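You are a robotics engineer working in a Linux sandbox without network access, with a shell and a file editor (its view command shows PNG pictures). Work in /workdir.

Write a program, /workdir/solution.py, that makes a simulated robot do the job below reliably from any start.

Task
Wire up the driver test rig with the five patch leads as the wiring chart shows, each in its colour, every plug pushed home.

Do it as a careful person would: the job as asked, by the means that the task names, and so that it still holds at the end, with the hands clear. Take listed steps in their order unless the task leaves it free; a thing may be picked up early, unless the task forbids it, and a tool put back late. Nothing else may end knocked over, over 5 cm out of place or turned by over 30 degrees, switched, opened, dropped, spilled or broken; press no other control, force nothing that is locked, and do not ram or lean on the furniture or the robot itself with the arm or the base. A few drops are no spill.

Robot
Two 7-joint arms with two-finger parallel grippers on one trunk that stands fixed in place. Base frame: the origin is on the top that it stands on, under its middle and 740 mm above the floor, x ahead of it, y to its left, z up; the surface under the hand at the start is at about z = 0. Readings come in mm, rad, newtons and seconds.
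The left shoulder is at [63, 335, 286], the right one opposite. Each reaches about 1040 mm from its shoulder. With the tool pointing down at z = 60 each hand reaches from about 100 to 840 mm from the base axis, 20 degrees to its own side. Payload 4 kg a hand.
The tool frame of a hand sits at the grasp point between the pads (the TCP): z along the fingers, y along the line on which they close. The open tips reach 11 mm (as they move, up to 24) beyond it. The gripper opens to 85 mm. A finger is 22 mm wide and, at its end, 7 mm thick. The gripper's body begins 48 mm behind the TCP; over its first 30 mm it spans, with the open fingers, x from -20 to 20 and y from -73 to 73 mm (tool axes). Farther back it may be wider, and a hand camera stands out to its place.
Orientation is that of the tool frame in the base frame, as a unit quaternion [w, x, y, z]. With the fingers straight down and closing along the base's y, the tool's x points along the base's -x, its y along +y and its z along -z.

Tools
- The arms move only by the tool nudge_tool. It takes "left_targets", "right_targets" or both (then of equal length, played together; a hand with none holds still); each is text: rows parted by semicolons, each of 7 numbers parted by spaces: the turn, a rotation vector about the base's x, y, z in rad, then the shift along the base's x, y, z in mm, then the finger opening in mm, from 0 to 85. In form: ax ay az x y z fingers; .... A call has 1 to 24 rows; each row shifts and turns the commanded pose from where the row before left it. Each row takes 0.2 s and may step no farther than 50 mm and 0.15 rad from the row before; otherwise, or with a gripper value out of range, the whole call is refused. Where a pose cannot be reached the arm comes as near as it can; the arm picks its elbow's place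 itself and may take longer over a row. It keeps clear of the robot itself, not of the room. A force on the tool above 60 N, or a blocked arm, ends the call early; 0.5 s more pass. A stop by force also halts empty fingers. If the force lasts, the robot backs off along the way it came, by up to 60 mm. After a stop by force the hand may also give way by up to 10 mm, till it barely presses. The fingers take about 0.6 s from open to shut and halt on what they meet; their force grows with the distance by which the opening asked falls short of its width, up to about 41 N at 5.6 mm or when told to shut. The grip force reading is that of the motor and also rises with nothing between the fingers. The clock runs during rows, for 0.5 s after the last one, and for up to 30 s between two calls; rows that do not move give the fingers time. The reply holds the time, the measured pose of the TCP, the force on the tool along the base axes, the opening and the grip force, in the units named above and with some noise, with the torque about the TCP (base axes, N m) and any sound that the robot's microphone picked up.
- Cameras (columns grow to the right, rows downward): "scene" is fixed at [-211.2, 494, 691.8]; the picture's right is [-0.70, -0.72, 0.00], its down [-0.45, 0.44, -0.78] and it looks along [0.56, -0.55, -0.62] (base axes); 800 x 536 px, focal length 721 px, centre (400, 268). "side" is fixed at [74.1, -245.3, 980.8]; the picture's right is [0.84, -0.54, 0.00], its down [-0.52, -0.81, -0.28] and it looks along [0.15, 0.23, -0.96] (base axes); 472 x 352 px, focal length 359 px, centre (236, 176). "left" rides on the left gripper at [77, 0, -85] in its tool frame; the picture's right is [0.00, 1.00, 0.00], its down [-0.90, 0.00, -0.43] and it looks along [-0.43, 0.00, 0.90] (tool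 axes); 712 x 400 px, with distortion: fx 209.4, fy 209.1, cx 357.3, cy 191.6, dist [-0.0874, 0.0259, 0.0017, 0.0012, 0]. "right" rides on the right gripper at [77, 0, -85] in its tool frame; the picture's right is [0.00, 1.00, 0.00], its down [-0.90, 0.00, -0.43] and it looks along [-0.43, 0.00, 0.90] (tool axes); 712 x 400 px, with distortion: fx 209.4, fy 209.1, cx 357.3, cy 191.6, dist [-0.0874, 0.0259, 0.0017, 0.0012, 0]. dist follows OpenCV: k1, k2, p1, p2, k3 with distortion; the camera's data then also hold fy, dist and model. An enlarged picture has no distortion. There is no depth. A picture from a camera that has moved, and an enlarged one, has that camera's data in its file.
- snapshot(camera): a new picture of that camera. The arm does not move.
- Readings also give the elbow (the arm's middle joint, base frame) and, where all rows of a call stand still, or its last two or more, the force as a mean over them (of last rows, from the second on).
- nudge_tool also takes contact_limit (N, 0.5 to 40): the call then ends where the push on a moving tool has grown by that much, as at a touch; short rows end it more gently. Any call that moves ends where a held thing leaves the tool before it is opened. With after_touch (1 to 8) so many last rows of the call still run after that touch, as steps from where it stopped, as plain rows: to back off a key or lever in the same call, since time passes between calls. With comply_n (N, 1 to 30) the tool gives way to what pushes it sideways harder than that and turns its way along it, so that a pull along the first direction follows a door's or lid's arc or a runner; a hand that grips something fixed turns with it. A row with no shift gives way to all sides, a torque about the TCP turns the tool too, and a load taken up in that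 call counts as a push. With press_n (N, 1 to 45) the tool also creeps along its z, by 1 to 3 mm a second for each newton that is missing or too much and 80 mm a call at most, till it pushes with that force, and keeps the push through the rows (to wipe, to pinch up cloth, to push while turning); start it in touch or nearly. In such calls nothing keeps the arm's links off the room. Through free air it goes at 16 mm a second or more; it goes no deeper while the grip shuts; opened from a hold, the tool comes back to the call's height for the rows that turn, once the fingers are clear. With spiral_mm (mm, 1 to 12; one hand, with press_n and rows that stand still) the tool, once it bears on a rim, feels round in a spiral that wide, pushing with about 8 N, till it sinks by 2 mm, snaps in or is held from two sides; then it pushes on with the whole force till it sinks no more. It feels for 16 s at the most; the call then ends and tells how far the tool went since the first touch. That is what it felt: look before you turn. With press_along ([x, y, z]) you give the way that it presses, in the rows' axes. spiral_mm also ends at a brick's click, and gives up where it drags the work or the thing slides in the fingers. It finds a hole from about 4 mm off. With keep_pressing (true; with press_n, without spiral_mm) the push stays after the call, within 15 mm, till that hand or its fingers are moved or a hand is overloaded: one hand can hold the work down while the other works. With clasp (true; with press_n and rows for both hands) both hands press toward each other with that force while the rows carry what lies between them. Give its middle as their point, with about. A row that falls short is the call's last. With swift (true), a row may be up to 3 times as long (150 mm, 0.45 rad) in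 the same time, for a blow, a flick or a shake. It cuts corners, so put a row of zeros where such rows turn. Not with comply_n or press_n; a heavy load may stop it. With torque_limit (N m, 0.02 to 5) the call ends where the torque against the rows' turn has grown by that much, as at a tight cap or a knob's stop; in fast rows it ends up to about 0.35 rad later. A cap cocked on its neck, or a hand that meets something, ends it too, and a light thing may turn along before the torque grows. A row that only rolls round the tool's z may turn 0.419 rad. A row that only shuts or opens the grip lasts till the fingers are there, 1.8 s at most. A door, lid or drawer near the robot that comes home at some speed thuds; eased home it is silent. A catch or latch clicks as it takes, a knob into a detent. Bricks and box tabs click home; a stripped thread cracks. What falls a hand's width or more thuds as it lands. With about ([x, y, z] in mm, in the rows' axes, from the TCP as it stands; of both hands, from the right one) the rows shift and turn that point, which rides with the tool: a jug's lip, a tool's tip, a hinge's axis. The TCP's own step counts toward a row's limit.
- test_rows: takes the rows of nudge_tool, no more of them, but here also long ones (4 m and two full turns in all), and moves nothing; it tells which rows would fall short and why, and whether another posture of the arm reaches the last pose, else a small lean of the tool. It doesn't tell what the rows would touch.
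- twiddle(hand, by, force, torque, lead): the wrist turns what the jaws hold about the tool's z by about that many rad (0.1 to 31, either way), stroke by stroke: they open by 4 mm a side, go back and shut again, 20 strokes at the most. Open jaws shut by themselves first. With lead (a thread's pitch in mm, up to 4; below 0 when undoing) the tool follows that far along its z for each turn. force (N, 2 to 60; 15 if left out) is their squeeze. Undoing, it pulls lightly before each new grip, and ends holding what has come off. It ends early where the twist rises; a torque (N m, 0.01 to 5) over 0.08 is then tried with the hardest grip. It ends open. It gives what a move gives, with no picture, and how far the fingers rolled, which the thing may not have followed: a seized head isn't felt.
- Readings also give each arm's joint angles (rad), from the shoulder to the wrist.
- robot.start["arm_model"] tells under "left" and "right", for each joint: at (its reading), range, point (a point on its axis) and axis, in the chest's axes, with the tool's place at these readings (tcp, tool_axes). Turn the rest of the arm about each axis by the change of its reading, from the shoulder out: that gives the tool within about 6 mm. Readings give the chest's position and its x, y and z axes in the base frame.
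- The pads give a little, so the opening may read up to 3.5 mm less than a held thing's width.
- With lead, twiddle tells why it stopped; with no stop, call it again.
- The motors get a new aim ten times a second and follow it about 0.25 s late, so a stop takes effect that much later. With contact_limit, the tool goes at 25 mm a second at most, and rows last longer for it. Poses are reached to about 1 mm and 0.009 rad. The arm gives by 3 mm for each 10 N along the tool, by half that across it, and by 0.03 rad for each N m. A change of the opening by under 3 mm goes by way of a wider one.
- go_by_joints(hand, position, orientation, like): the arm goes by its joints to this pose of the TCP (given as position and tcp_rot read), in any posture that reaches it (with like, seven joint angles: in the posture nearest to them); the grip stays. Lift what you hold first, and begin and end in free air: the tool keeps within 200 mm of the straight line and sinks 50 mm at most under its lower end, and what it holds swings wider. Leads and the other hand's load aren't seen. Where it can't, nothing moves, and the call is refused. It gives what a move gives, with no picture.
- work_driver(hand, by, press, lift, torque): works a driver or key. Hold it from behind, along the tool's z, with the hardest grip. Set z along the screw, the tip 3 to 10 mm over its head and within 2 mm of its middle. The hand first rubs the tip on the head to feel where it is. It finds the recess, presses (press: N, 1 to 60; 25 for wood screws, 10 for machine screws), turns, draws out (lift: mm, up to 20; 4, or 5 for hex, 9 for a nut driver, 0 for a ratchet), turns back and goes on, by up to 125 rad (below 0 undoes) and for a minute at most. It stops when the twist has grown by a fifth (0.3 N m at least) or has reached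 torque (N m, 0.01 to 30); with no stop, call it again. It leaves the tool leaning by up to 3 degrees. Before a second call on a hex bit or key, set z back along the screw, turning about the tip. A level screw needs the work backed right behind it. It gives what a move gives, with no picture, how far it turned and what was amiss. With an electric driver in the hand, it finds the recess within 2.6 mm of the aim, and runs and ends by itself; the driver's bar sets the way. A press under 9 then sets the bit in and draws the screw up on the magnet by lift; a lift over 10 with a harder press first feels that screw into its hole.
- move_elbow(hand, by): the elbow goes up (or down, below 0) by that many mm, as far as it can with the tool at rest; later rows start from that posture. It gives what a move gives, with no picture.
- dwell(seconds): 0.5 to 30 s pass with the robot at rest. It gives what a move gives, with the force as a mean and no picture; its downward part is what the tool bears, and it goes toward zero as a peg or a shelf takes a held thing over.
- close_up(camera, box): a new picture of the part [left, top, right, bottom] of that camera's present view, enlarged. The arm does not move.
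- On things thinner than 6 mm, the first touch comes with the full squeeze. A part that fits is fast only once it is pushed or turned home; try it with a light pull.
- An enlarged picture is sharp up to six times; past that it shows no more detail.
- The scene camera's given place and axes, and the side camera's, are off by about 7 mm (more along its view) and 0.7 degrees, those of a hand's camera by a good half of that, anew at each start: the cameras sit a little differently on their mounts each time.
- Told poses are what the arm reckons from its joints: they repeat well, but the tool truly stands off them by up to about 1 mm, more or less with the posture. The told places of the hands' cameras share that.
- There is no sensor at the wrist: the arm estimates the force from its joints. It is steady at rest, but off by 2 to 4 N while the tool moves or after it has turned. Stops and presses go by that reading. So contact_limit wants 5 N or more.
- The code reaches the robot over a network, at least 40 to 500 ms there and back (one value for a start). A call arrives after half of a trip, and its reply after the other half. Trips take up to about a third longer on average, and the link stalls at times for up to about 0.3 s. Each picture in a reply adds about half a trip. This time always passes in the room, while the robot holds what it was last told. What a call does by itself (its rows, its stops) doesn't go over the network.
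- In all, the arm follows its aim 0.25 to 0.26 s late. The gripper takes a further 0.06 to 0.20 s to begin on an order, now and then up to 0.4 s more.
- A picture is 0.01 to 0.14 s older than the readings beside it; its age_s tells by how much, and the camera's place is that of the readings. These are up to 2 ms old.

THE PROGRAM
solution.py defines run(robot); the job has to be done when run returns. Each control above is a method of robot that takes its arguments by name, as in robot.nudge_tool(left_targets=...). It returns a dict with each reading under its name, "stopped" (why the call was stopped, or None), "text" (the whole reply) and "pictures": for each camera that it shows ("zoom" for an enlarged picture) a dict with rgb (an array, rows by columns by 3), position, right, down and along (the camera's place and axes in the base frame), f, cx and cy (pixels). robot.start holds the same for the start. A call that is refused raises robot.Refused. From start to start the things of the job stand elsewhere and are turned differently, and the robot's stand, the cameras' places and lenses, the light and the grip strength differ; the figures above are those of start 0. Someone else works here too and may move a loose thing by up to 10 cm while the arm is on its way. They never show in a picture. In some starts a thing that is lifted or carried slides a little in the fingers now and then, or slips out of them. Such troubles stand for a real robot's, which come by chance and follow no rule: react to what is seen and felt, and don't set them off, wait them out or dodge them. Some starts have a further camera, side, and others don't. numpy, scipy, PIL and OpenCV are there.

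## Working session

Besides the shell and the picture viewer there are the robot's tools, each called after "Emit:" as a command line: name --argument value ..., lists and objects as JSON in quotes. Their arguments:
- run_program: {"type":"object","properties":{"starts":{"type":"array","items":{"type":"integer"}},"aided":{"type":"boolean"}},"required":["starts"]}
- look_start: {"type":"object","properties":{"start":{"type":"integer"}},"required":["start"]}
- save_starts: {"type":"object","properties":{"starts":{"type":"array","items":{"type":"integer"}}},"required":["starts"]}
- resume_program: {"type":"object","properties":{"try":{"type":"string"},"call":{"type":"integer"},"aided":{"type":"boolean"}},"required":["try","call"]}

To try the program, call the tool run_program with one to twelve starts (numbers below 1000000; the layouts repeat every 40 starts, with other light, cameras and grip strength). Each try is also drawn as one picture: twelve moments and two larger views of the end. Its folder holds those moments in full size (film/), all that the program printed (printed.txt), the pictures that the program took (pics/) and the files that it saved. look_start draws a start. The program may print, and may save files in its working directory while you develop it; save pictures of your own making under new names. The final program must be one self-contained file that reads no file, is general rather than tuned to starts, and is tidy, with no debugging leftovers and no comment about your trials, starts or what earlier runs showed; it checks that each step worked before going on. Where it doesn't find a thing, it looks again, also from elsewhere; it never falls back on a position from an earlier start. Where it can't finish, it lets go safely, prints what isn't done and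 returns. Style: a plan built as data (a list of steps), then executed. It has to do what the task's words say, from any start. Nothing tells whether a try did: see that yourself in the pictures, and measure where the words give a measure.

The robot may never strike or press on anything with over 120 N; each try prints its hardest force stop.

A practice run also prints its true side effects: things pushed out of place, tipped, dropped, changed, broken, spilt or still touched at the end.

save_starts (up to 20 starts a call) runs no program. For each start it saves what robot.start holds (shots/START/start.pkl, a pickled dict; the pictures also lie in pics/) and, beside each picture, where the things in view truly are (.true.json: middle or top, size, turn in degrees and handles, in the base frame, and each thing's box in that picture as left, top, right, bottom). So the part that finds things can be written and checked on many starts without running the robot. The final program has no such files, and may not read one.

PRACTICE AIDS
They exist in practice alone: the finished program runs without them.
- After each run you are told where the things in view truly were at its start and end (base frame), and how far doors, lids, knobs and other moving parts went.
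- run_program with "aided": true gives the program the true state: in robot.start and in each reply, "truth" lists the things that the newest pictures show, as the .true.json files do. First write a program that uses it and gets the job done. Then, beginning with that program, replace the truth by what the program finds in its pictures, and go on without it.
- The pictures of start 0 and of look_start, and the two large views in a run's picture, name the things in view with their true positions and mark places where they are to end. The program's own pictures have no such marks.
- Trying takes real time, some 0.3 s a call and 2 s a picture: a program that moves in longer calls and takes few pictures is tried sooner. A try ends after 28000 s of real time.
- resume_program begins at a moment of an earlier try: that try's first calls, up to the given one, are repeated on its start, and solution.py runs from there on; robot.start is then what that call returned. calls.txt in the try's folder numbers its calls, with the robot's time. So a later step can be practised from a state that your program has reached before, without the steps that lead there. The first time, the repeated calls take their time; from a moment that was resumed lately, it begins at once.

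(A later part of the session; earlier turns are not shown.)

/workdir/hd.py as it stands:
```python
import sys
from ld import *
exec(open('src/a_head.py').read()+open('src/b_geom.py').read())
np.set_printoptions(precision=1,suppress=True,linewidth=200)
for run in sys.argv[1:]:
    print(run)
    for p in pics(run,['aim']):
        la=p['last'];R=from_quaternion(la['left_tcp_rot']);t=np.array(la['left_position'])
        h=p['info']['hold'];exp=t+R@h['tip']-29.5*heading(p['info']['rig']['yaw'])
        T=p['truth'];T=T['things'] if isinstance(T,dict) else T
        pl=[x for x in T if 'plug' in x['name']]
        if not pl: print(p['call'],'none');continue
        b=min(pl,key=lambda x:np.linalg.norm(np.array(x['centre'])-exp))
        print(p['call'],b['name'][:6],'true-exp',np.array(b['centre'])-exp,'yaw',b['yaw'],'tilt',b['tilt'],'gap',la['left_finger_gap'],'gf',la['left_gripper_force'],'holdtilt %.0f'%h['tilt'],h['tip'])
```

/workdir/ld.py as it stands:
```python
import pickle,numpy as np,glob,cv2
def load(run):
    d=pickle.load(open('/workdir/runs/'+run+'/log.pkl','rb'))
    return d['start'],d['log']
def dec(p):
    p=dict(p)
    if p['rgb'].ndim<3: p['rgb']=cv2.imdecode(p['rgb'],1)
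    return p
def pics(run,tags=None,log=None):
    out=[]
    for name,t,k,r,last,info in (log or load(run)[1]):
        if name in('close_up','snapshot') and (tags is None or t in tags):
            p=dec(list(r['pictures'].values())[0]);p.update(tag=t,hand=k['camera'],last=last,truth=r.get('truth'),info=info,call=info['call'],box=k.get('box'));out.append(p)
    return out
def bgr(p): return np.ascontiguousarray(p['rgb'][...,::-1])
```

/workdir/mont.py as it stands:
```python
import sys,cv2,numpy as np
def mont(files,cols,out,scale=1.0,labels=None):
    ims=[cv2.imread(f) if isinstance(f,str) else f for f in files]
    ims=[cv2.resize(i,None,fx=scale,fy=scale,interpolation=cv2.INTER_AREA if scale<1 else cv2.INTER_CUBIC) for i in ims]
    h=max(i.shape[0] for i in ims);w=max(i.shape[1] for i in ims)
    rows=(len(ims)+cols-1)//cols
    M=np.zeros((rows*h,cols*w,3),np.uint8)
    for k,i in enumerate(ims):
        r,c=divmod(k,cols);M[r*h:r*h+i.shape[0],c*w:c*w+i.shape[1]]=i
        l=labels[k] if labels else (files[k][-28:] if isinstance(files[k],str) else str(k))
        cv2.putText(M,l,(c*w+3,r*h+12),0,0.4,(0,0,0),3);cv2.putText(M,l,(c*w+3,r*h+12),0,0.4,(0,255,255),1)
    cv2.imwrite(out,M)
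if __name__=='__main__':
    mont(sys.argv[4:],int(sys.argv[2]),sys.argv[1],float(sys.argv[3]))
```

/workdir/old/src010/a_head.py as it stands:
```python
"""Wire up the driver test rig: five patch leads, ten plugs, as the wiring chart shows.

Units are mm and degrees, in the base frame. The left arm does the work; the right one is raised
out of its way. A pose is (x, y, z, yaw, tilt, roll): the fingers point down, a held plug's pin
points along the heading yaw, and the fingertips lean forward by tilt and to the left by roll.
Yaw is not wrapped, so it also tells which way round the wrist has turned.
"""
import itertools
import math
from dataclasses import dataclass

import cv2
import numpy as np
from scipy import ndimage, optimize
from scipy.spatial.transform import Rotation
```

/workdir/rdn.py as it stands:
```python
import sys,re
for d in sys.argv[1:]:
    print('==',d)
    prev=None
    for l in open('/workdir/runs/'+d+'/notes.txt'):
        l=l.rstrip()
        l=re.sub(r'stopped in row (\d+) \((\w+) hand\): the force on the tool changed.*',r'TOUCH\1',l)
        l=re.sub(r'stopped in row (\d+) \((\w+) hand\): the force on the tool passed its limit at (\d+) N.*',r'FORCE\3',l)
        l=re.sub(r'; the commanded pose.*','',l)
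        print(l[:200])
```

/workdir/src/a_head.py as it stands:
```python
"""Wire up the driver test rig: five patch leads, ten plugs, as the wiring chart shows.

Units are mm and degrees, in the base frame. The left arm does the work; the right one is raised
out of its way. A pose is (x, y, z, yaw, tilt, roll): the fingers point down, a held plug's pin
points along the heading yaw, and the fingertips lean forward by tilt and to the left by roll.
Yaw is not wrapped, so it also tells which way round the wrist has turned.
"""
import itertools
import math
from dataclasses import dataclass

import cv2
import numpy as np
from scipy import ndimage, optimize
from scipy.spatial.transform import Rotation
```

Emit:
run_program --starts '[1,4,5,9,11,18,23,24,25,26,31,35]' --aided true

```text
start 1: the program ran to its end; ended at 626 s after 301 calls; force stops 0; side effects: none; picture: runs/012_start1/film.png
truly, at the start (base frame, mm): red patch lead middle [146.0, -4.0, 2.0]; red banana plug middle [133.0, 110.0, 6.0], turned -4.0 degrees; red banana plug middle [175.0, 107.0, 6.0], turned -4.0 degrees; yellow patch lead middle [176.0, -127.0, 3.0]; yellow banana plug middle [159.0, -14.0, 6.0], turned -9.0 degrees; yellow banana plug middle [204.0, -15.0, 6.0], turned -3.0 degrees; black patch lead middle [283.0, -485.0, 2.0]; black banana plug middle [332.0, -381.0, 6.0], turned -36.0 degrees; black banana plug middle [366.0, -406.0, 6.0], turned -36.0 degrees; blue patch lead middle [342.0, -43.0, 2.0]; blue banana plug middle [320.0, 41.0, 6.0], turned 18.0 degrees; blue banana plug middle [360.0, 54.0, 6.0], turned 18.0 degrees; green patch lead middle [303.0, -207.0, 2.0]; green banana plug middle [338.0, -98.0, 6.0], turned -29.0 degrees; green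 banana plug middle [374.0, -117.0, 6.0], turned -28.0 degrees; wiring chart middle [649.0, -110.0, 133.0], turned -90.0 degrees
truly, at the end (base frame, mm): red patch lead middle [316.0, 113.0, 18.0]; red banana plug middle [422.0, 181.0, 36.0], turned -90.0 degrees; red banana plug middle [422.0, 51.0, 36.0], turned -90.0 degrees; yellow patch lead middle [325.0, 25.0, 18.0]; yellow banana plug middle [422.0, 129.0, 36.0], turned -90.0 degrees; yellow banana plug middle [423.0, -76.0, 36.0], turned -90.0 degrees; black patch lead middle [335.0, -82.0, 20.0]; black banana plug middle [423.0, -125.0, 36.0], turned -90.0 degrees; black banana plug middle [422.0, -1.0, 36.0], turned -88.0 degrees; blue patch lead middle [403.0, -209.0, 18.0]; blue banana plug middle [422.0, -303.0, 36.0], turned -89.0 degrees; blue banana plug middle [423.0, -179.0, 36.0], turned -90.0 degrees; green patch lead middle [328.0, -273.0, 29.0]; green banana plug middle [423.0, -355.0, 36.0], turned -90.0 degrees; green banana plug middle [423.0, -228.0, 36.0], turned 91.0 degrees; wiring chart middle [649.0, -110.0, 133.0], turned -90.0 degrees
The black lead: the fingers did not close on the plug alone.
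The black lead: the plug is not where it was seen.
The black lead: the plug is not where it was seen.
10 []
All five leads are wired.

start 4: the program ran to its end; ended at 437 s after 245 calls; force stops 0; side effects: none; picture: runs/012_start4/film.png
truly, at the start (base frame, mm): red patch lead middle [216.0, 220.0, 2.0]; red banana plug middle [172.0, 326.0, 6.0], turned 12.0 degrees; red banana plug middle [213.0, 335.0, 6.0], turned 12.0 degrees; yellow patch lead middle [254.0, -47.0, 2.0]; yellow banana plug middle [227.0, 65.0, 6.0], turned 3.0 degrees; yellow banana plug middle [269.0, 67.0, 6.0], turned 3.0 degrees; black patch lead middle [303.0, -314.0, 2.0]; black banana plug middle [238.0, -219.0, 6.0], turned 24.0 degrees; black banana plug middle [277.0, -202.0, 6.0], turned 23.0 degrees; blue patch lead middle [398.0, 119.0, 2.0]; blue banana plug middle [351.0, 224.0, 6.0], turned 14.0 degrees; blue banana plug middle [391.0, 234.0, 6.0], turned 14.0 degrees; green patch lead middle [337.0, -202.0, 2.0]; green banana plug middle [337.0, -88.0, 6.0], turned -10.0 degrees; green banana plug middle [378.0, -95.0, 6.0], turned -10.0 degrees; wiring chart middle [649.0, -10.0, 133.0], turned -90.0 degrees
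truly, at the end (base frame, mm): red patch lead middle [317.0, 207.0, 17.0]; red banana plug middle [422.0, 281.0, 36.0], turned -90.0 degrees; red banana plug middle [422.0, 151.0, 36.0], turned -90.0 degrees; yellow patch lead middle [341.0, 138.0, 26.0]; yellow banana plug middle [422.0, 24.0, 36.0], turned -89.0 degrees; yellow banana plug middle [422.0, 229.0, 36.0], turned 90.0 degrees; black patch lead middle [316.0, 35.0, 16.0]; black banana plug middle [422.0, 99.0, 36.0], turned -89.0 degrees; black banana plug middle [422.0, -25.0, 36.0], turned -90.0 degrees; blue patch lead middle [327.0, -143.0, 18.0]; blue banana plug middle [423.0, -203.0, 36.0], turned -90.0 degrees; blue banana plug middle [423.0, -79.0, 36.0], turned -90.0 degrees; green patch lead middle [327.0, -193.0, 17.0]; green banana plug middle [422.0, -255.0, 36.0], turned -89.0 degrees; green banana plug middle [423.0, -128.0, 36.0], turned -89.0 degrees; wiring chart middle [649.0, -10.0, 133.0], turned -90.0 degrees
10 []
All five leads are wired.

start 5: the program ran to its end; ended at 489 s after 254 calls; force stops 0; side effects: none; picture: runs/012_start5/film.png
truly, at the start (base frame, mm): red patch lead middle [198.0, 112.0, 2.0]; red banana plug middle [223.0, 224.0, 6.0], turned -23.0 degrees; red banana plug middle [262.0, 208.0, 6.0], turned -23.0 degrees; yellow patch lead middle [205.0, -213.0, 2.0]; yellow banana plug middle [167.0, -105.0, 6.0], turned 9.0 degrees; yellow banana plug middle [209.0, -98.0, 6.0], turned 9.0 degrees; black patch lead middle [251.0, -424.0, 2.0]; black banana plug middle [229.0, -312.0, 6.0], turned 1.0 degrees; black banana plug middle [271.0, -311.0, 6.0], turned 1.0 degrees; blue patch lead middle [370.0, 77.0, 2.0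]; blue banana plug middle [332.0, 185.0, 6.0], turned 9.0 degrees; blue banana plug middle [373.0, 192.0, 6.0], turned 9.0 degrees; green patch lead middle [307.0, -329.0, 2.0]; green banana plug middle [289.0, -215.0, 6.0], turned -2.0 degrees; green banana plug middle [331.0, -217.0, 6.0], turned -2.0 degrees; wiring chart middle [649.0, -110.0, 133.0], turned -90.0 degrees
truly, at the end (base frame, mm): red patch lead middle [316.0, 113.0, 16.0]; red banana plug middle [422.0, 181.0, 36.0], turned -90.0 degrees; red banana plug middle [422.0, 51.0, 36.0], turned -90.0 degrees; yellow patch lead middle [325.0, 23.0, 19.0]; yellow banana plug middle [422.0, 129.0, 36.0], turned -90.0 degrees; yellow banana plug middle [422.0, -76.0, 36.0], turned -91.0 degrees; black patch lead middle [361.0, -58.0, 27.0]; black banana plug middle [422.0, -1.0, 36.0], turned -90.0 degrees; black banana plug middle [422.0, -125.0, 36.0], turned 89.0 degrees; blue patch lead middle [377.0, -235.0, 22.0]; blue banana plug middle [422.0, -303.0, 36.0], turned -89.0 degrees; blue banana plug middle [422.0, -179.0, 36.0], turned -90.0 degrees; green patch lead middle [320.0, -286.0, 24.0]; green banana plug middle [422.0, -355.0, 36.0], turned -90.0 degrees; green banana plug middle [422.0, -228.0, 36.0], turned 90.0 degrees; wiring chart middle [649.0, -110.0, 133.0], turned -90.0 degrees
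10 []
All five leads are wired.

start 9: the program ran to its end; ended at 429 s after 244 calls; force stops 0; side effects: none; picture: runs/012_start9/film.png
truly, at the start (base frame, mm): red patch lead middle [230.0, 280.0, 2.0]; red banana plug middle [156.0, 368.0, 6.0], turned 29.0 degrees; red banana plug middle [193.0, 388.0, 6.0], turned 29.0 degrees; yellow patch lead middle [215.0, -1.0, 2.0]; yellow banana plug middle [222.0, 116.0, 6.0], turned -29.0 degrees; yellow banana plug middle [258.0, 95.0, 6.0], turned -29.0 degrees; black patch lead middle [122.0, -115.0, 2.0]; black banana plug middle [150.0, -3.0, 6.0], turned -25.0 degrees; black banana plug middle [188.0, -21.0, 6.0], turned -24.0 degrees; blue patch lead middle [398.0, 194.0, 2.0]; blue banana plug middle [345.0, 295.0, 6.0], turned 20.0 degrees; blue banana plug middle [385.0, 309.0, 6.0], turned 20.0 degrees; green patch lead middle [342.0, -163.0, 2.0]; green banana plug middle [332.0, -49.0, 6.0], turned -6.0 degrees; green banana plug middle [374.0, -53.0, 6.0], turned -6.0 degrees; wiring chart middle [641.0, 31.0, 133.0], turned -90.0 degrees
truly, at the end (base frame, mm): red patch lead middle [367.0, 272.0, 15.0]; red banana plug middle [422.0, 331.0, 36.0], turned -90.0 degrees; red banana plug middle [422.0, 201.0, 36.0], turned 92.0 degrees; yellow patch lead middle [344.0, 178.0, 19.0]; yellow banana plug middle [422.0, 74.0, 36.0], turned -90.0 degrees; yellow banana plug middle [422.0, 279.0, 36.0], turned -90.0 degrees; black patch lead middle [316.0, 84.0, 17.0]; black banana plug middle [422.0, 149.0, 36.0], turned -91.0 degrees; black banana plug middle [422.0, 25.0, 36.0], turned -90.0 degrees; blue patch lead middle [321.0, -87.0, 25.0]; blue banana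 plug middle [423.0, -153.0, 36.0], turned -90.0 degrees; blue banana plug middle [422.0, -29.0, 36.0], turned 90.0 degrees; green patch lead middle [327.0, -141.0, 18.0]; green banana plug middle [423.0, -205.0, 36.0], turned -90.0 degrees; green banana plug middle [422.0, -78.0, 36.0], turned -90.0 degrees; wiring chart middle [641.0, 31.0, 133.0], turned -90.0 degrees
10 []
All five leads are wired.

start 11: the program ran to its end; ended at 540 s after 324 calls; force stops 0; side effects: none; picture: runs/012_start11/film.png
truly, at the start (base frame, mm): red patch lead middle [271.0, 68.0, 5.0]; red banana plug middle [195.0, 159.0, 6.0], turned 32.0 degrees; red banana plug middle [228.0, 167.0, 6.0], turned 35.0 degrees; yellow patch lead middle [323.0, -44.0, 2.0]; yellow banana plug middle [330.0, 61.0, 6.0], turned 2.0 degrees; yellow banana plug middle [372.0, 62.0, 6.0], turned 2.0 degrees; black patch lead middle [304.0, -407.0, 2.0]; black banana plug middle [229.0, -320.0, 6.0], turned 30.0 degrees; black banana plug middle [265.0, -299.0, 6.0], turned 30.0 degrees; blue patch lead middle [259.0, 78.0, 2.0]; blue banana plug middle [302.0, 184.0, 6.0], turned -33.0 degrees; blue banana plug middle [338.0, 161.0, 6.0], turned -32.0 degrees; green patch lead middle [398.0, -175.0, 2.0]; green banana plug middle [338.0, -82.0, 6.0], turned 30.0 degrees; green banana plug middle [374.0, -61.0, 6.0], turned 30.0 degrees; wiring chart middle [649.0, -60.0, 133.0], turned -90.0 degrees
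truly, at the end (base frame, mm): red patch lead middle [315.0, 159.0, 20.0]; red banana plug middle [422.0, 231.0, 36.0], turned -89.0 degrees; red banana plug middle [422.0, 101.0, 36.0], turned -90.0 degrees; yellow patch lead middle [383.0, 84.0, 16.0]; yellow banana plug middle [422.0, -26.0, 36.0], turned 89.0 degrees; yellow banana plug middle [422.0, 179.0, 36.0], turned -90.0 degrees; black patch lead middle [315.0, -17.0, 20.0]; black banana plug middle [422.0, -75.0, 36.0], turned 90.0 degrees; black banana plug middle [421.0, 49.0, 36.0], turned 92.0 degrees; blue patch lead middle [350.0, -168.0, 27.0]; blue banana plug middle [423.0, -253.0, 36.0], turned -90.0 degrees; blue banana plug middle [423.0, -129.0, 36.0], turned 90.0 degrees; green patch lead middle [326.0, -240.0, 20.0]; green banana plug middle [423.0, -305.0, 36.0], turned -90.0 degrees; green banana plug middle [423.0, -178.0, 36.0], turned 90.0 degrees; wiring chart middle [649.0, -60.0, 133.0], turned -90.0 degrees
The yellow lead: the plug did not snap home.
10 []
All five leads are wired.

start 18: the program ran to its end; ended at 584 s after 327 calls; force stops 0; side effects: none; picture: runs/012_start18/film.png
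truly, at the start (base frame, mm): red patch lead middle [165.0, 89.0, 2.0]; red banana plug middle [96.0, 180.0, 6.0], turned 27.0 degrees; red banana plug middle [133.0, 199.0, 6.0], turned 27.0 degrees; yellow patch lead middle [270.0, -125.0, 4.0]; yellow banana plug middle [224.0, -18.0, 6.0], turned 14.0 degrees; yellow banana plug middle [264.0, -12.0, 6.0], turned 11.0 degrees; black patch lead middle [358.0, -488.0, 2.0]; black banana plug middle [319.0, -381.0, 6.0], turned 9.0 degrees; black banana plug middle [361.0, -374.0, 6.0], turned 9.0 degrees; blue patch lead middle [314.0, -86.0, 2.0]; blue banana plug middle [338.0, 26.0, 6.0], turned -17.0 degrees; blue banana plug middle [375.0, 11.0, 6.0], turned -22.0 degrees; green patch lead middle [335.0, -308.0, 2.0]; green banana plug middle [322.0, -205.0, 6.0], turned -1.0 degrees; green banana plug middle [364.0, -206.0, 6.0], turned -1.0 degrees; wiring chart middle [649.0, -110.0, 133.0], turned -90.0 degrees
truly, at the end (base frame, mm): red patch lead middle [348.0, 125.0, 29.0]; red banana plug middle [422.0, 181.0, 36.0], turned -90.0 degrees; red banana plug middle [422.0, 51.0, 36.0], turned 89.0 degrees; yellow patch lead middle [336.0, 22.0, 28.0]; yellow banana plug middle [422.0, 129.0, 36.0], turned -90.0 degrees; yellow banana plug middle [423.0, -76.0, 36.0], turned 90.0 degrees; black patch lead middle [315.0, -62.0, 20.0]; black banana plug middle [422.0, -1.0, 36.0], turned -89.0 degrees; black banana plug middle [423.0, -125.0, 36.0], turned -90.0 degrees; blue patch lead middle [321.0, -253.0, 28.0]; blue banana plug middle [423.0, -179.0, 36.0], turned 91.0 degrees; blue banana plug middle [423.0, -303.0, 36.0], turned -90.0 degrees; green patch lead middle [398.0, -260.0, 19.0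]; green banana plug middle [423.0, -355.0, 36.0], turned -90.0 degrees; green banana plug middle [422.0, -228.0, 36.0], turned -92.0 degrees; wiring chart middle [649.0, -110.0, 133.0], turned -90.0 degrees
The yellow lead: the plug did not snap home.
The blue lead: the fingers landed on something.
10 []
All five leads are wired.

start 23: the program ran to its end; ended at 460 s after 252 calls; force stops 0; side effects: none; picture: runs/012_start23/film.png
truly, at the start (base frame, mm): red patch lead middle [82.0, 49.0, 2.0]; red banana plug middle [53.0, 160.0, 6.0], turned 4.0 degrees; red banana plug middle [95.0, 163.0, 6.0], turned 4.0 degrees; yellow patch lead middle [114.0, -114.0, 2.0]; yellow banana plug middle [135.0, -1.0, 6.0], turned -21.0 degrees; yellow banana plug middle [174.0, -16.0, 6.0], turned -21.0 degrees; black patch lead middle [172.0, -322.0, 2.0]; black banana plug middle [126.0, -217.0, 6.0], turned 13.0 degrees; black banana plug middle [167.0, -208.0, 6.0], turned 13.0 degrees; blue patch lead middle [336.0, 84.0, 2.0]; blue banana plug middle [281.0, 185.0, 6.0], turned 18.0 degrees; blue banana plug middle [322.0, 198.0, 6.0], turned 18.0 degrees; green patch lead middle [345.0, -322.0, 2.0]; green banana plug middle [300.0, -217.0, 6.0], turned 12.0 degrees; green banana plug middle [341.0, -208.0, 6.0], turned 12.0 degrees; wiring chart middle [595.0, -68.0, 133.0], turned -91.0 degrees
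truly, at the end (base frame, mm): red patch lead middle [290.0, 186.0, 20.0]; red banana plug middle [372.0, 101.0, 36.0], turned -90.0 degrees; red banana plug middle [372.0, 231.0, 36.0], turned 90.0 degrees; yellow patch lead middle [277.0, 76.0, 15.0]; yellow banana plug middle [372.0, 179.0, 36.0], turned -90.0 degrees; yellow banana plug middle [372.0, -26.0, 36.0], turned -90.0 degrees; black patch lead middle [265.0, -15.0, 17.0]; black banana plug middle [372.0, 49.0, 36.0], turned -89.0 degrees; black banana plug middle [372.0, -75.0, 36.0], turned -90.0 degrees; blue patch lead middle [276.0, -189.0, 19.0]; blue banana plug middle [372.0, -253.0, 36.0], turned -90.0 degrees; blue banana plug middle [372.0, -129.0, 36.0], turned -89.0 degrees; green patch lead middle [278.0, -243.0, 18.0]; green banana plug middle [372.0, -305.0, 36.0], turned -90.0 degrees; green banana plug middle [372.0, -178.0, 36.0], turned -90.0 degrees; wiring chart middle [595.0, -68.0, 133.0], turned -91.0 degrees
10 []
All five leads are wired.

start 24: the program ran to its end; ended at 452 s after 252 calls; force stops 0; side effects: none; picture: runs/012_start24/film.png
truly, at the start (base frame, mm): red patch lead middle [385.0, 206.0, 2.0]; red banana plug middle [331.0, 307.0, 6.0], turned 18.0 degrees; red banana plug middle [371.0, 319.0, 6.0], turned 18.0 degrees; yellow patch lead middle [226.0, -94.0, 2.0]; yellow banana plug middle [154.0, -22.0, 6.0], turned 33.0 degrees; yellow banana plug middle [189.0, 1.0, 6.0], turned 33.0 degrees; black patch lead middle [215.0, -271.0, 2.0]; black banana plug middle [228.0, -157.0, 6.0], turned -17.0 degrees; black banana plug middle [268.0, -170.0, 6.0], turned -17.0 degrees; blue patch lead middle [294.0, 80.0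, 2.0]; blue banana plug middle [295.0, 195.0, 6.0], turned -11.0 degrees; blue banana plug middle [336.0, 186.0, 6.0], turned -11.0 degrees; green patch lead middle [267.0, -188.0, 3.0]; green banana plug middle [306.0, -80.0, 6.0], turned -30.0 degrees; green banana plug middle [342.0, -101.0, 6.0], turned -30.0 degrees; wiring chart middle [649.0, -10.0, 133.0], turned -90.0 degrees
truly, at the end (base frame, mm): red patch lead middle [340.0, 231.0, 26.0]; red banana plug middle [422.0, 151.0, 36.0], turned -89.0 degrees; red banana plug middle [422.0, 281.0, 36.0], turned -88.0 degrees; yellow patch lead middle [332.0, 123.0, 15.0]; yellow banana plug middle [422.0, 229.0, 36.0], turned -89.0 degrees; yellow banana plug middle [422.0, 24.0, 36.0], turned -90.0 degrees; black patch lead middle [383.0, 47.0, 17.0]; black banana plug middle [422.0, -25.0, 36.0], turned -90.0 degrees; black banana plug middle [422.0, 99.0, 36.0], turned -90.0 degrees; blue patch lead middle [323.0, -137.0, 21.0]; blue banana plug middle [422.0, -203.0, 36.0], turned -90.0 degrees; blue banana plug middle [422.0, -79.0, 36.0], turned -91.0 degrees; green patch lead middle [319.0, -198.0, 29.0]; green banana plug middle [422.0, -255.0, 36.0], turned 90.0 degrees; green banana plug middle [422.0, -128.0, 36.0], turned -89.0 degrees; wiring chart middle [649.0, -10.0, 133.0], turned -90.0 degrees
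10 []
All five leads are wired.

start 25: the program ran to its end; ended at 681 s after 424 calls; force stops 0; side effects: none; picture: runs/012_start25/film.png
truly, at the start (base frame, mm): red patch lead middle [185.0, 269.0, 2.0]; red banana plug middle [192.0, 383.0, 6.0], turned -14.0 degrees; red banana plug middle [232.0, 373.0, 6.0], turned -14.0 degrees; yellow patch lead middle [277.0, -54.0, 2.0]; yellow banana plug middle [245.0, 56.0, 6.0], turned 6.0 degrees; yellow banana plug middle [287.0, 60.0, 6.0], turned 6.0 degrees; black patch lead middle [296.0, -283.0, 2.0]; black banana plug middle [214.0, -203.0, 6.0], turned 35.0 degrees; black banana plug middle [248.0, -179.0, 6.0], turned 35.0 degrees; blue patch lead middle [396.0, 134.0, 2.0]; blue banana plug middle [355.0, 241.0, 6.0], turned 10.0 degrees; blue banana plug middle [396.0, 248.0, 6.0], turned 10.0 degrees; green patch lead middle [378.0, -207.0, 2.0]; green banana plug middle [346.0, -97.0, 6.0], turned 6.0 degrees; green banana plug middle [388.0, -93.0, 6.0], turned 6.0 degrees; wiring chart middle [643.0, -6.0, 133.0], turned -88.0 degrees
truly, at the end (base frame, mm): red patch lead middle [184.0, 268.0, 2.0]; red banana plug middle [192.0, 383.0, 6.0], turned -14.0 degrees; red banana plug middle [228.0, 373.0, 6.0], turned -12.0 degrees; yellow patch lead middle [343.0, 126.0, 19.0]; yellow banana plug middle [422.0, 24.0, 36.0], turned -90.0 degrees; yellow banana plug middle [422.0, 229.0, 36.0], turned -88.0 degrees; black patch lead middle [327.0, 35.0, 18.0]; black banana plug middle [422.0, -25.0, 36.0], turned -89.0 degrees; black banana plug middle [422.0, 99.0, 36.0], turned -91.0 degrees; blue patch lead middle [330.0, -147.0, 18.0]; blue banana plug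 middle [423.0, -203.0, 36.0], turned -90.0 degrees; blue banana plug middle [422.0, -79.0, 36.0], turned 92.0 degrees; green patch lead middle [382.0, -174.0, 14.0]; green banana plug middle [422.0, -255.0, 36.0], turned -89.0 degrees; green banana plug middle [423.0, -128.0, 36.0], turned -89.0 degrees; wiring chart middle [643.0, -6.0, 133.0], turned -88.0 degrees
The blue lead: the plug did not snap home.
The red lead: the arm was stopped: stopped in row 3 (left hand): the held thing left the .
The red lead: the arm was stopped: stopped in row 3 (left hand): the held thing left the .
The red lead: the arm was stopped: stopped in row 3 (left hand): the held thing left the .
The red lead: no part of it can be gripped.
The red lead: no part of it can be gripped.
The red lead: no part of it can be gripped.
The red lead: no part of it can be gripped.
The red lead: no part of it can be gripped.
The red lead: the arm was stopped: stopped in row 3 (left hand): the held thing left the .
The red lead: the arm was stopped: stopped in row 3 (left hand): the held thing left the .
The red lead: the arm was stopped: stopped in row 3 (left hand): the held thing left the .
The red lead: no part of it can be gripped.
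The red lead: no part of it can be gripped.
The red lead: no part of it can be gripped.
The red lead: no part of it can be gripped.
The red lead: no part of it can be gripped.
The red lead: the arm was stopped: stopped in row 3 (left hand): the held thing left the .
The red lead: the arm was stopped: stopped in row 3 (left hand): the held thing left the .
The red lead: the arm was stopped: stopped in row 3 (left hand): the held thing left the .
The red lead: no part of it can be gripped.
The red lead: no part of it can be gripped.
The red lead: no part of it can be gripped.
The red lead: no part of it can be gripped.
The red lead: no part of it can be gripped.
8 []
Not wired: red.

start 26: the program ran to its end; ended at 594 s after 355 calls; force stops 0; side effects: none; picture: runs/012_start26/film.png
truly, at the start (base frame, mm): red patch lead middle [150.0, 253.0, 2.0]; red banana plug middle [194.0, 359.0, 6.0], turned -33.0 degrees; red banana plug middle [229.0, 336.0, 6.0], turned -33.0 degrees; yellow patch lead middle [193.0, -69.0, 2.0]; yellow banana plug middle [153.0, 38.0, 6.0], turned 10.0 degrees; yellow banana plug middle [194.0, 45.0, 6.0], turned 10.0 degrees; black patch lead middle [249.0, -363.0, 2.0]; black banana plug middle [245.0, -249.0, 6.0], turned -9.0 degrees; black banana plug middle [287.0, -255.0, 6.0], turned -9.0 degrees; blue patch lead middle [306.0, 191.0, 2.0]; blue banana plug middle [340.0, 300.0, 6.0], turned -28.0 degrees; blue banana plug middle [378.0, 281.0, 6.0], turned -28.0 degrees; green patch lead middle [347.0, -176.0, 2.0]; green banana plug middle [335.0, -62.0, 6.0], turned -5.0 degrees; green banana plug middle [377.0, -65.0, 6.0], turned -5.0 degrees; wiring chart middle [649.0, -10.0, 133.0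], turned -90.0 degrees
truly, at the end (base frame, mm): red patch lead middle [150.0, 254.0, 2.0]; red banana plug middle [194.0, 359.0, 6.0], turned -33.0 degrees; red banana plug middle [223.0, 341.0, 6.0], turned -29.0 degrees; yellow patch lead middle [326.0, 126.0, 17.0]; yellow banana plug middle [422.0, 229.0, 36.0], turned -90.0 degrees; yellow banana plug middle [422.0, 24.0, 36.0], turned -90.0 degrees; black patch lead middle [315.0, 35.0, 17.0]; black banana plug middle [422.0, 99.0, 36.0], turned -89.0 degrees; black banana plug middle [422.0, -25.0, 36.0], turned -90.0 degrees; blue patch lead middle [327.0, -143.0, 18.0]; blue banana plug middle [423.0, -203.0, 36.0], turned -90.0 degrees; blue banana plug middle [423.0, -79.0, 36.0], turned -90.0 degrees; green patch lead middle [375.0, -171.0, 15.0]; green banana plug middle [423.0, -255.0, 36.0], turned -90.0 degrees; green banana plug middle [423.0, -128.0, 36.0], turned -91.0 degrees; wiring chart middle [649.0, -10.0, 133.0], turned -90.0 degrees
The red lead: the fingers did not close on the plug alone.
The red lead: the fingers did not close on the plug alone.
The red lead: the fingers did not close on the plug alone.
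The red lead: no part of it can be gripped.
The red lead: no part of it can be gripped.
The red lead: no part of it can be gripped.
The red lead: no part of it can be gripped.
The red lead: no part of it can be gripped.
The red lead: the fingers did not close on the plug alone.
The red lead: the fingers did not close on the plug alone.
The red lead: the fingers did not close on the plug alone.
The red lead: no part of it can be gripped.
The red lead: no part of it can be gripped.
The red lead: no part of it can be gripped.
The red lead: no part of it can be gripped.
The red lead: no part of it can be gripped.
The red lead: the fingers did not close on the plug alone.
The red lead: the fingers did not close on the plug alone.
The red lead: the fingers did not close on the plug alone.
The red lead: no part of it can be gripped.
The red lead: no part of it can be gripped.
The red lead: no part of it can be gripped.
The red lead: no part of it can be gripped.
The red lead: no part of it can be gripped.
8 []
Not wired: red.

start 31: the program ran to its end; ended at 776 s after 468 calls; force stops 0; side effects: none; picture: runs/012_start31/film.png
truly, at the start (base frame, mm): red patch lead middle [143.0, 159.0, 2.0]; red banana plug middle [140.0, 273.0, 6.0], turned -9.0 degrees; red banana plug middle [181.0, 267.0, 6.0], turned -9.0 degrees; yellow patch lead middle [219.0, -20.0, 2.0]; yellow banana plug middle [238.0, 93.0, 6.0], turned -20.0 degrees; yellow banana plug middle [277.0, 79.0, 6.0], turned -20.0 degrees; black patch lead middle [305.0, -258.0, 3.0]; black banana plug middle [230.0, -170.0, 6.0], turned 29.0 degrees; black banana plug middle [267.0, -149.0, 6.0], turned 30.0 degrees; blue patch lead middle [319.0, 108.0, 2.0]; blue banana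 plug middle [302.0, 222.0, 6.0], turned -7.0 degrees; blue banana plug middle [344.0, 217.0, 6.0], turned -7.0 degrees; green patch lead middle [307.0, -266.0, 5.0]; green banana plug middle [345.0, -157.0, 6.0], turned -35.0 degrees; green banana plug middle [382.0, -181.0, 6.0], turned -32.0 degrees; wiring chart middle [641.0, -20.0, 133.0], turned -91.0 degrees
truly, at the end (base frame, mm): red patch lead middle [319.0, 207.0, 26.0]; red banana plug middle [422.0, 281.0, 36.0], turned 90.0 degrees; red banana plug middle [422.0, 151.0, 36.0], turned 91.0 degrees; yellow patch lead middle [359.0, 133.0, 14.0]; yellow banana plug middle [422.0, 24.0, 36.0], turned -89.0 degrees; yellow banana plug middle [422.0, 229.0, 36.0], turned -89.0 degrees; black patch lead middle [382.0, 27.0, 26.0]; black banana plug middle [422.0, -25.0, 36.0], turned -89.0 degrees; black banana plug middle [422.0, 99.0, 36.0], turned 91.0 degrees; blue patch lead middle [321.0, -130.0, 26.0]; blue banana plug middle [422.0, -203.0, 36.0], turned -90.0 degrees; blue banana plug middle [422.0, -79.0, 36.0], turned 90.0 degrees; green patch lead middle [384.0, -175.0, 14.0]; green banana plug middle [422.0, -255.0, 36.0], turned -91.0 degrees; green banana plug middle [422.0, -128.0, 36.0], turned -91.0 degrees; wiring chart middle [641.0, -20.0, 133.0], turned -91.0 degrees
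The blue lead: the fingers did not close on the plug alone.
The blue lead: the fingers did not close on the plug alone.
The black lead: the plug is not where it was seen.
The black lead: the plug is not where it was seen.
The black lead: the plug is not where it was seen.
The black lead: the plug is not where it was seen.
The black lead: the plug is not where it was seen.
The black lead: the plug did not snap home.
The black lead: the pin missed the socket.
The black lead: the pin missed the socket.
10 ['pop']
All five leads are wired.

start 35: the program ran to its end; ended at 410 s after 249 calls; force stops 0; side effects: none; picture: runs/012_start35/film.png
truly, at the start (base frame, mm): red patch lead middle [202.0, 175.0, 2.0]; red banana plug middle [145.0, 274.0, 6.0], turned 19.0 degrees; red banana plug middle [185.0, 288.0, 6.0], turned 19.0 degrees; yellow patch lead middle [126.0, -174.0, 2.0]; yellow banana plug middle [97.0, -63.0, 6.0], turned 4.0 degrees; yellow banana plug middle [138.0, -60.0, 6.0], turned 4.0 degrees; black patch lead middle [191.0, -343.0, 4.0]; black banana plug middle [165.0, -225.0, 6.0], turned 3.0 degrees; black banana plug middle [201.0, -236.0, 6.0], turned 5.0 degrees; blue patch lead middle [281.0, 121.0, 2.0]; blue banana plug middle [278.0, 236.0, 6.0], turned -9.0 degrees; blue banana plug middle [320.0, 229.0, 6.0], turned -9.0 degrees; green patch lead middle [242.0, -304.0, 2.0]; green banana plug middle [293.0, -202.0, 6.0], turned -37.0 degrees; green banana plug middle [327.0, -227.0, 6.0], turned -39.0 degrees; wiring chart middle [593.0, -69.0, 133.0], turned -89.0 degrees
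truly, at the end (base frame, mm): red patch lead middle [266.0, 161.0, 18.0]; red banana plug middle [372.0, 231.0, 36.0], turned -90.0 degrees; red banana plug middle [372.0, 101.0, 36.0], turned 91.0 degrees; yellow patch lead middle [276.0, 76.0, 16.0]; yellow banana plug middle [372.0, 179.0, 36.0], turned -90.0 degrees; yellow banana plug middle [372.0, -26.0, 36.0], turned -90.0 degrees; black patch lead middle [266.0, -15.0, 17.0]; black banana plug middle [372.0, 49.0, 36.0], turned -89.0 degrees; black banana plug middle [372.0, -75.0, 36.0], turned -90.0 degrees; blue patch lead middle [265.0, -192.0, 17.0]; blue banana plug middle [373.0, -129.0, 36.0], turned -90.0 degrees; blue banana plug middle [372.0, -253.0, 36.0], turned -90.0 degrees; green patch lead middle [277.0, -243.0, 17.0]; green banana plug middle [372.0, -305.0, 36.0], turned -90.0 degrees; green banana plug middle [372.0, -178.0, 36.0], turned -90.0 degrees; wiring chart middle [593.0, -69.0, 133.0], turned -89.0 degrees
10 []
All five leads are wired.
```

```bash
cd /workdir; ls runs | tail -13; for s in 25 26; do python3 rdn.py 012_start$s | grep -A14 -m1 "choose red" | cut -c1-200; done; python3 rdn.py 012_start25 | grep -B12 -A3 "did not snap" | head -24 | cut -c1-170
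```

```text
011_start22
012_start1
012_start11
012_start18
012_start23
012_start24
012_start25
012_start26
012_start31
012_start35
012_start4
012_start5
012_start9
238 t410 choose red [[[192. 385.1] 76.7 1.26] [[232.5 374.6] 77.9 1.25]] 7.31
240 t415 grasp (plug red [233.5 376.8] 79.1 1.21) cost 2.54 firm False
243 t421 grip [236.3 356.3 30.9 79.1 36. 15. ] 20 gap 9.40
243 t421 landing None [1.73 [194.7 73.3]] hang [264.7 73.3 400. 0. -10. 0. ]
244 t422 holding the arm was stopped: stopped in row 3 (left hand): the held thing left the tool
245 t424 TROUBLE the arm was stopped: stopped in row 3 (left hand): the held thing left the tool
252 t433 choose red [[[231.4 375.3] 78.8 1.27] [[192.2 385.2] 76.1 1.26]] 8.52
254 t439 grasp (plug red [232.1 377. ] 78.2 1.22) cost 1.59 firm False
257 t444 grip [234. 353.6 30.9 78.2 36. 15. ] 20 gap 10.1
257 t444 landing None [1.73 [194.7 73.3]] hang [264.7 73.3 400. 0. -10. 0. ]
258 t446 holding the arm was stopped: stopped in row 3 (left hand): the held thing left the tool
259 t448 TROUBLE the arm was stopped: stopped in row 3 (left hand): the held thing left the tool
266 t457 choose red [[[231. 375.] 77.6 1.26] [[192.1 385.1] 77.3 1.26]] 9.86
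268 t463 grasp (plug red [231.7 376.2] 77.0 1.21) cost 1.41 firm False
271 t468 grip [233.2 352.7 30.9 77. 36. 15. ] 20 gap 9.40
187 t342 choose red [[[197.3 359.9] 58.8 1.35] [[232.7 337.5] 58.8 1.27]] 4.91
189 t347 grasp (plug red [229. 335.6] 57.3 1.44) cost 0.09 firm False
192 t353 grip [231.3 327. 30.4 57.3 -10. 15. ] 20 gap 0.00
192 t353 TROUBLE the fingers did not close on the plug alone
199 t363 choose red [[[197.6 360.6] 58.8 1.32] [[232.4 337.9] 58.2 1.29]] 6.31
201 t368 grasp (plug red [228.7 335.7] 57.6 1.43) cost 0.07 firm False
204 t374 grip [231. 327.1 30.4 57.6 -10. 15. ] 20 gap 8.40
204 t374 TROUBLE the fingers did not close on the plug alone
211 t383 choose red [[[197.5 359.9] 58.2 1.34] [[229.2 340.1] 60.0 1.28]] 7.88
213 t388 grasp (plug red [226. 339.1] 58.2 1.44) cost 0.08 firm False
216 t395 grip [228.4 330.6 30.4 58.2 -10. 15. ] 20 gap 6.00
216 t395 TROUBLE the fingers did not close on the plug alone
223 t404 choose red [[[197.6 360. ] 58.8 1.32] [[229.3 340.9] 59.4 1.29]] None
223 t404 TROUBLE no part of it can be gripped
227 t409 choose red [[[228.6 340.6] 60.0 1.30] [[197.2 360. ] 58.8 1.29]] None
78 t138 push 14 depth 16.2 [-8. 2.7 1.5] snap False
86 t148 choose blue [[[ 207.4 -118.2] 116.1 1.44]] 0.56
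88 t154 grasp (plug blue [ 207.7 -117.1] 116.1 1.50) cost 1.17 firm True
91 t160 grip [ 211.9 -125.7 25.8 116.1 3. 0. ] 32 gap 11.3
97 t172 enter 6 rise 0.50 roll 0.00 depth 1.70 [-8.3 0.3 0.3] gap 11.3
102 t177 enter 6 rise 4 roll 0.00 depth 2.80 [-10.1 0.2 0.3] gap 11.3
107 t182 enter 6 rise -3 roll 0.00 depth 3.44 [-7.2 -0.2 -1.6] gap 11.3
112 t188 enter 6 rise 7.50 roll 0.00 depth 4.56 [-7.5 2.4 0. ] gap 11.3
113 t190 push 14 depth 18.6 [-8.1 -0.9 -0.6] None False
114 t192 push 20 depth 21.8 [-14.4 0.3 0.8] None False
115 t193 push 27 depth 24.7 [-21.4 2.8 2.5] None False
117 t197 PULL 6
118 t200 holding the plug did not snap home 11.3 [377.5 -78.6 63. 0.1 3. -0.5]
119 t201 put down [334. -47.6 27.8 56.1 3. 0. ]
121 t207 TROUBLE the plug did not snap home
129 t219 choose blue [[[365.1 -34.3] 27.3 1.33]] 0.39
131 t223 grasp (plug blue [365.4 -34. ] 28.8 1.43) cost 0.32 firm True
134 t229 grip [357. -38.7 25.8 28.8 3. 0. ] 32 gap 11.3
```

```bash
cd /workdir && python3 hd.py 012_start{1,4,5,9,11,18,23,24,25,26,31,35} > tmp/hd.txt; python3 - <<'E'
import re
run=None;n=0
for l in open('/workdir/tmp/hd.txt'):
    if l.startswith('012'): run=l.strip();continue
    m=re.search(r'true-exp \[(.*?)\] yaw (\S+) tilt (\S+)',l)
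    if not m: print(run,l);continue
    n+=1
    d=[float(x) for x in m[1].split()];t=float(m[3])
    if abs(d[0])>2.5 or abs(d[2])>1.8 or abs(t-90)>4: print(run[4:],l.strip()[:130])
print(n)
E
grep -c "rise 0.50" runs/012*/notes.txt | tr '\n' ' '; grep -E "rise (4|-3|7.5|-6.5)" runs/012*/notes.txt | cut -c10-120; grep -E "DOUBT|FEEL|PULL" runs/012*/notes.txt | cut -c10-160
```

```text
start11 82 yellow true-exp [-0.2  1.  -0.1] yaw -75.0 tilt 96 gap 11.2 gf 37.9 holdtilt 3 [-38.   -0.   21.6]
start11 214 black  true-exp [-1.4  1.   2. ] yaw 102.0 tilt 95 gap 11.2 gf 37.9 holdtilt 3 [-37.9  -0.   21.8]
start18 137 yellow true-exp [ 0.7 -0.1 -1.3] yaw -70.0 tilt 98 gap 11.2 gf 39.4 holdtilt 3 [-38.6   0.   21.6]
start24 146 blue b true-exp [0.2 0.5 0.8] yaw -102.0 tilt 85 gap 11.0 gf 21.4 holdtilt 3 [-37.9   0.   21.6]
start25 94 blue b true-exp [ 1.6 -0.4 -0.5] yaw -56.0 tilt 111 gap 11.3 gf 38.1 holdtilt 3 [-37.8   0.   21.8]
start31 259 black  true-exp [-1.7  0.4 -4.4] yaw -44.0 tilt 114 gap 11.0 gf 23.9 holdtilt 3 [-38.2   0.   21.3]
start31 291 black  true-exp [-2.4  0.4  4.7] yaw -89.0 tilt 106 gap 12.2 gf 23.9 holdtilt 3 [-37.9   0.   21.6]
start31 392 black  true-exp [-0.9  0.3  4.3] yaw -58.0 tilt 108 gap 11.0 gf 23.5 holdtilt 3 [-37.8   0.   21.7]
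start35 208 red ba true-exp [-0.3  0.1  1.4] yaw 105.0 tilt 84 gap 11.2 gf 35.1 holdtilt 3 [-38.    0.   21.5]
123
runs/012_start1/notes.txt:10 runs/012_start11/notes.txt:11 runs/012_start18/notes.txt:11 runs/012_start23/notes.txt:10 runs/012_start24/notes.txt:10 runs/012_start25/notes.txt:9 runs/012_start26/notes.txt:8 runs/012_start31/notes.txt:14 runs/012_start35/notes.txt:10 runs/012_start4/notes.txt:10 runs/012_start5/notes.txt:10 runs/012_start9/notes.txt:10 start11/notes.txt:90 t145 enter 4 rise 4 roll 0.00 depth -0.24 [ 0.4 -0.8 2. ] gap 11.2
start11/notes.txt:95 t150 enter 4 rise -3 roll 0.00 depth 5.38 [-6.8 1.8 3.5] gap 11.2
start11/notes.txt:222 t367 enter 3 rise 4 roll 0.00 depth 1.41 [-1.7 0.5 -0.6] gap 11.2
start11/notes.txt:227 t372 enter 3 rise -3 roll 0.00 depth 6.55 [-3.6 0.5 -0.1] gap 11.2
start18/notes.txt:60 t102 enter 7 rise 4 roll 0.00 depth 4.36 [-7.4 3.2 3.2] gap 11.2
start18/notes.txt:145 t260 enter 4 rise 4 roll 0.00 depth 0.99 [-10.8 2.2 1.8] gap 11.2
start18/notes.txt:150 t265 enter 4 rise -3 roll 0.00 depth 5.19 [-5.2 1.1 3.3] gap 11.2
start24/notes.txt:154 t276 enter 6 rise 4 roll 0.00 depth 5.28 [-5. 1.8 -3.1] gap 11.0
start25/notes.txt:102 t177 enter 6 rise 4 roll 0.00 depth 2.80 [-10.1 0.2 0.3] gap 11.3
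start25/notes.txt:107 t182 enter 6 rise -3 roll 0.00 depth 3.44 [-7.2 -0.2 -1.6] gap 11.3
start25/notes.txt:112 t188 enter 6 rise 7.50 roll 0.00 depth 4.56 [-7.5 2.4 0. ] gap 11.3
start25/notes.txt:145 t244 enter 6 rise 4 roll 0.00 depth 6.06 [-5.5 3.6 -0.7] gap 11.3
start31/notes.txt:267 t458 enter 5 rise 4 roll 0.00 depth 4.36 [-7.5 -0.8 -0.1] gap 11.0
start31/notes.txt:299 t512 enter 5 rise 4 roll 0.00 depth 3.18 [-8.2 0.3 3. ] gap 12.2
start31/notes.txt:304 t517 enter 5 rise -3 roll 0.00 depth 3.32 [-10. 1.7 2.3] gap 12.2
start31/notes.txt:309 t522 enter 5 rise 7.50 roll 0.00 depth 3.48 [-7.8 0.6 2.4] gap 12.2
start31/notes.txt:314 t527 enter 5 rise -6.50 roll 0.00 depth 3.36 [-8.3 1.1 3.1] gap 12.2
start31/notes.txt:400 t676 enter 5 rise 4 roll 0.00 depth 2.46 [-9.9 -0.6 0.4] gap 11.0
start31/notes.txt:405 t681 enter 5 rise -3 roll 0.00 depth 2.78 [-10.8 1.4 1.4] gap 11.0
start31/notes.txt:410 t686 enter 5 rise 7.50 roll 0.00 depth 3.34 [-9.5 1.2 0.8] gap 11.0
start31/notes.txt:415 t691 enter 5 rise -6.50 roll 0.00 depth 3.85 [-7.6 0.9 2.1] gap 11.0
start35/notes.txt:216 t355 enter 2 rise 4 roll 0.00 depth 4.72 [-4.7 -0.4 -0.9] gap 10.8
start1/notes.txt:41 t78 DOUBT {6} {0: inf, 1: inf, 2: inf, 3: inf, 4: inf, 5: inf, 6: 7.5, 7: inf, 8: 0.0, 9: inf}
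start1/notes.txt:41 t78 FEEL 6
start11/notes.txt:21 t26 DOUBT {7} {0: inf, 1: inf, 2: inf, 3: inf, 4: inf, 5: inf, 6: inf, 7: -0.5, 8: inf, 9: inf}
start11/notes.txt:21 t26 FEEL 7
start11/notes.txt:100 t158 PULL 4
start18/notes.txt:155 t274 PULL 4
start23/notes.txt:21 t30 DOUBT {9} {0: inf, 1: inf, 2: inf, 3: inf, 4: inf, 5: inf, 6: inf, 7: inf, 8: inf, 9: -1.0}
start23/notes.txt:21 t30 FEEL 9
start24/notes.txt:21 t28 DOUBT {2} {0: inf, 1: inf, 2: 2.0, 3: inf, 4: inf, 5: inf, 6: inf, 7: inf, 8: inf, 9: inf}
start24/notes.txt:21 t28 FEEL 2
start25/notes.txt:117 t197 PULL 6
start31/notes.txt:112 t189 PULL 8
start31/notes.txt:272 t467 PULL 5
start5/notes.txt:137 t262 DOUBT {6} {0: inf, 1: inf, 2: inf, 3: -5.0, 4: inf, 5: 5.5, 6: 13.5, 7: 0.0, 8: -0.5, 9: 0.0}
start5/notes.txt:137 t262 FEEL 6
```

```bash
cd /workdir && cat > am2.py <<'E'
import sys
from ld import *
from mont import mont
ims=[];lab=[]
for a in sys.argv[1:]:
    run,cs=a.split(':');P=pics(run,['aim','miss'])
    for c in cs.split(','):
        p=min(P,key=lambda p:abs(p['call']-int(c)));im=bgr(p)[:,266:446].astype(np.float32)/255
        ims.append((255*im**0.8).astype(np.uint8));lab.append(run[9:]+':'+str(p['call'])+p['tag'])
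print(p['f'],p['rgb'].shape)
mont(ims,7,'tmp/a.png',1.4,lab)
E
python3 am2.py 012_start11:82,214,60 012_start18:137,56 012_start24:146,30 012_start25:94,140 012_start31:259,291,392,108 012_start35:208
```

```text
593.6 (398, 712, 3)
```

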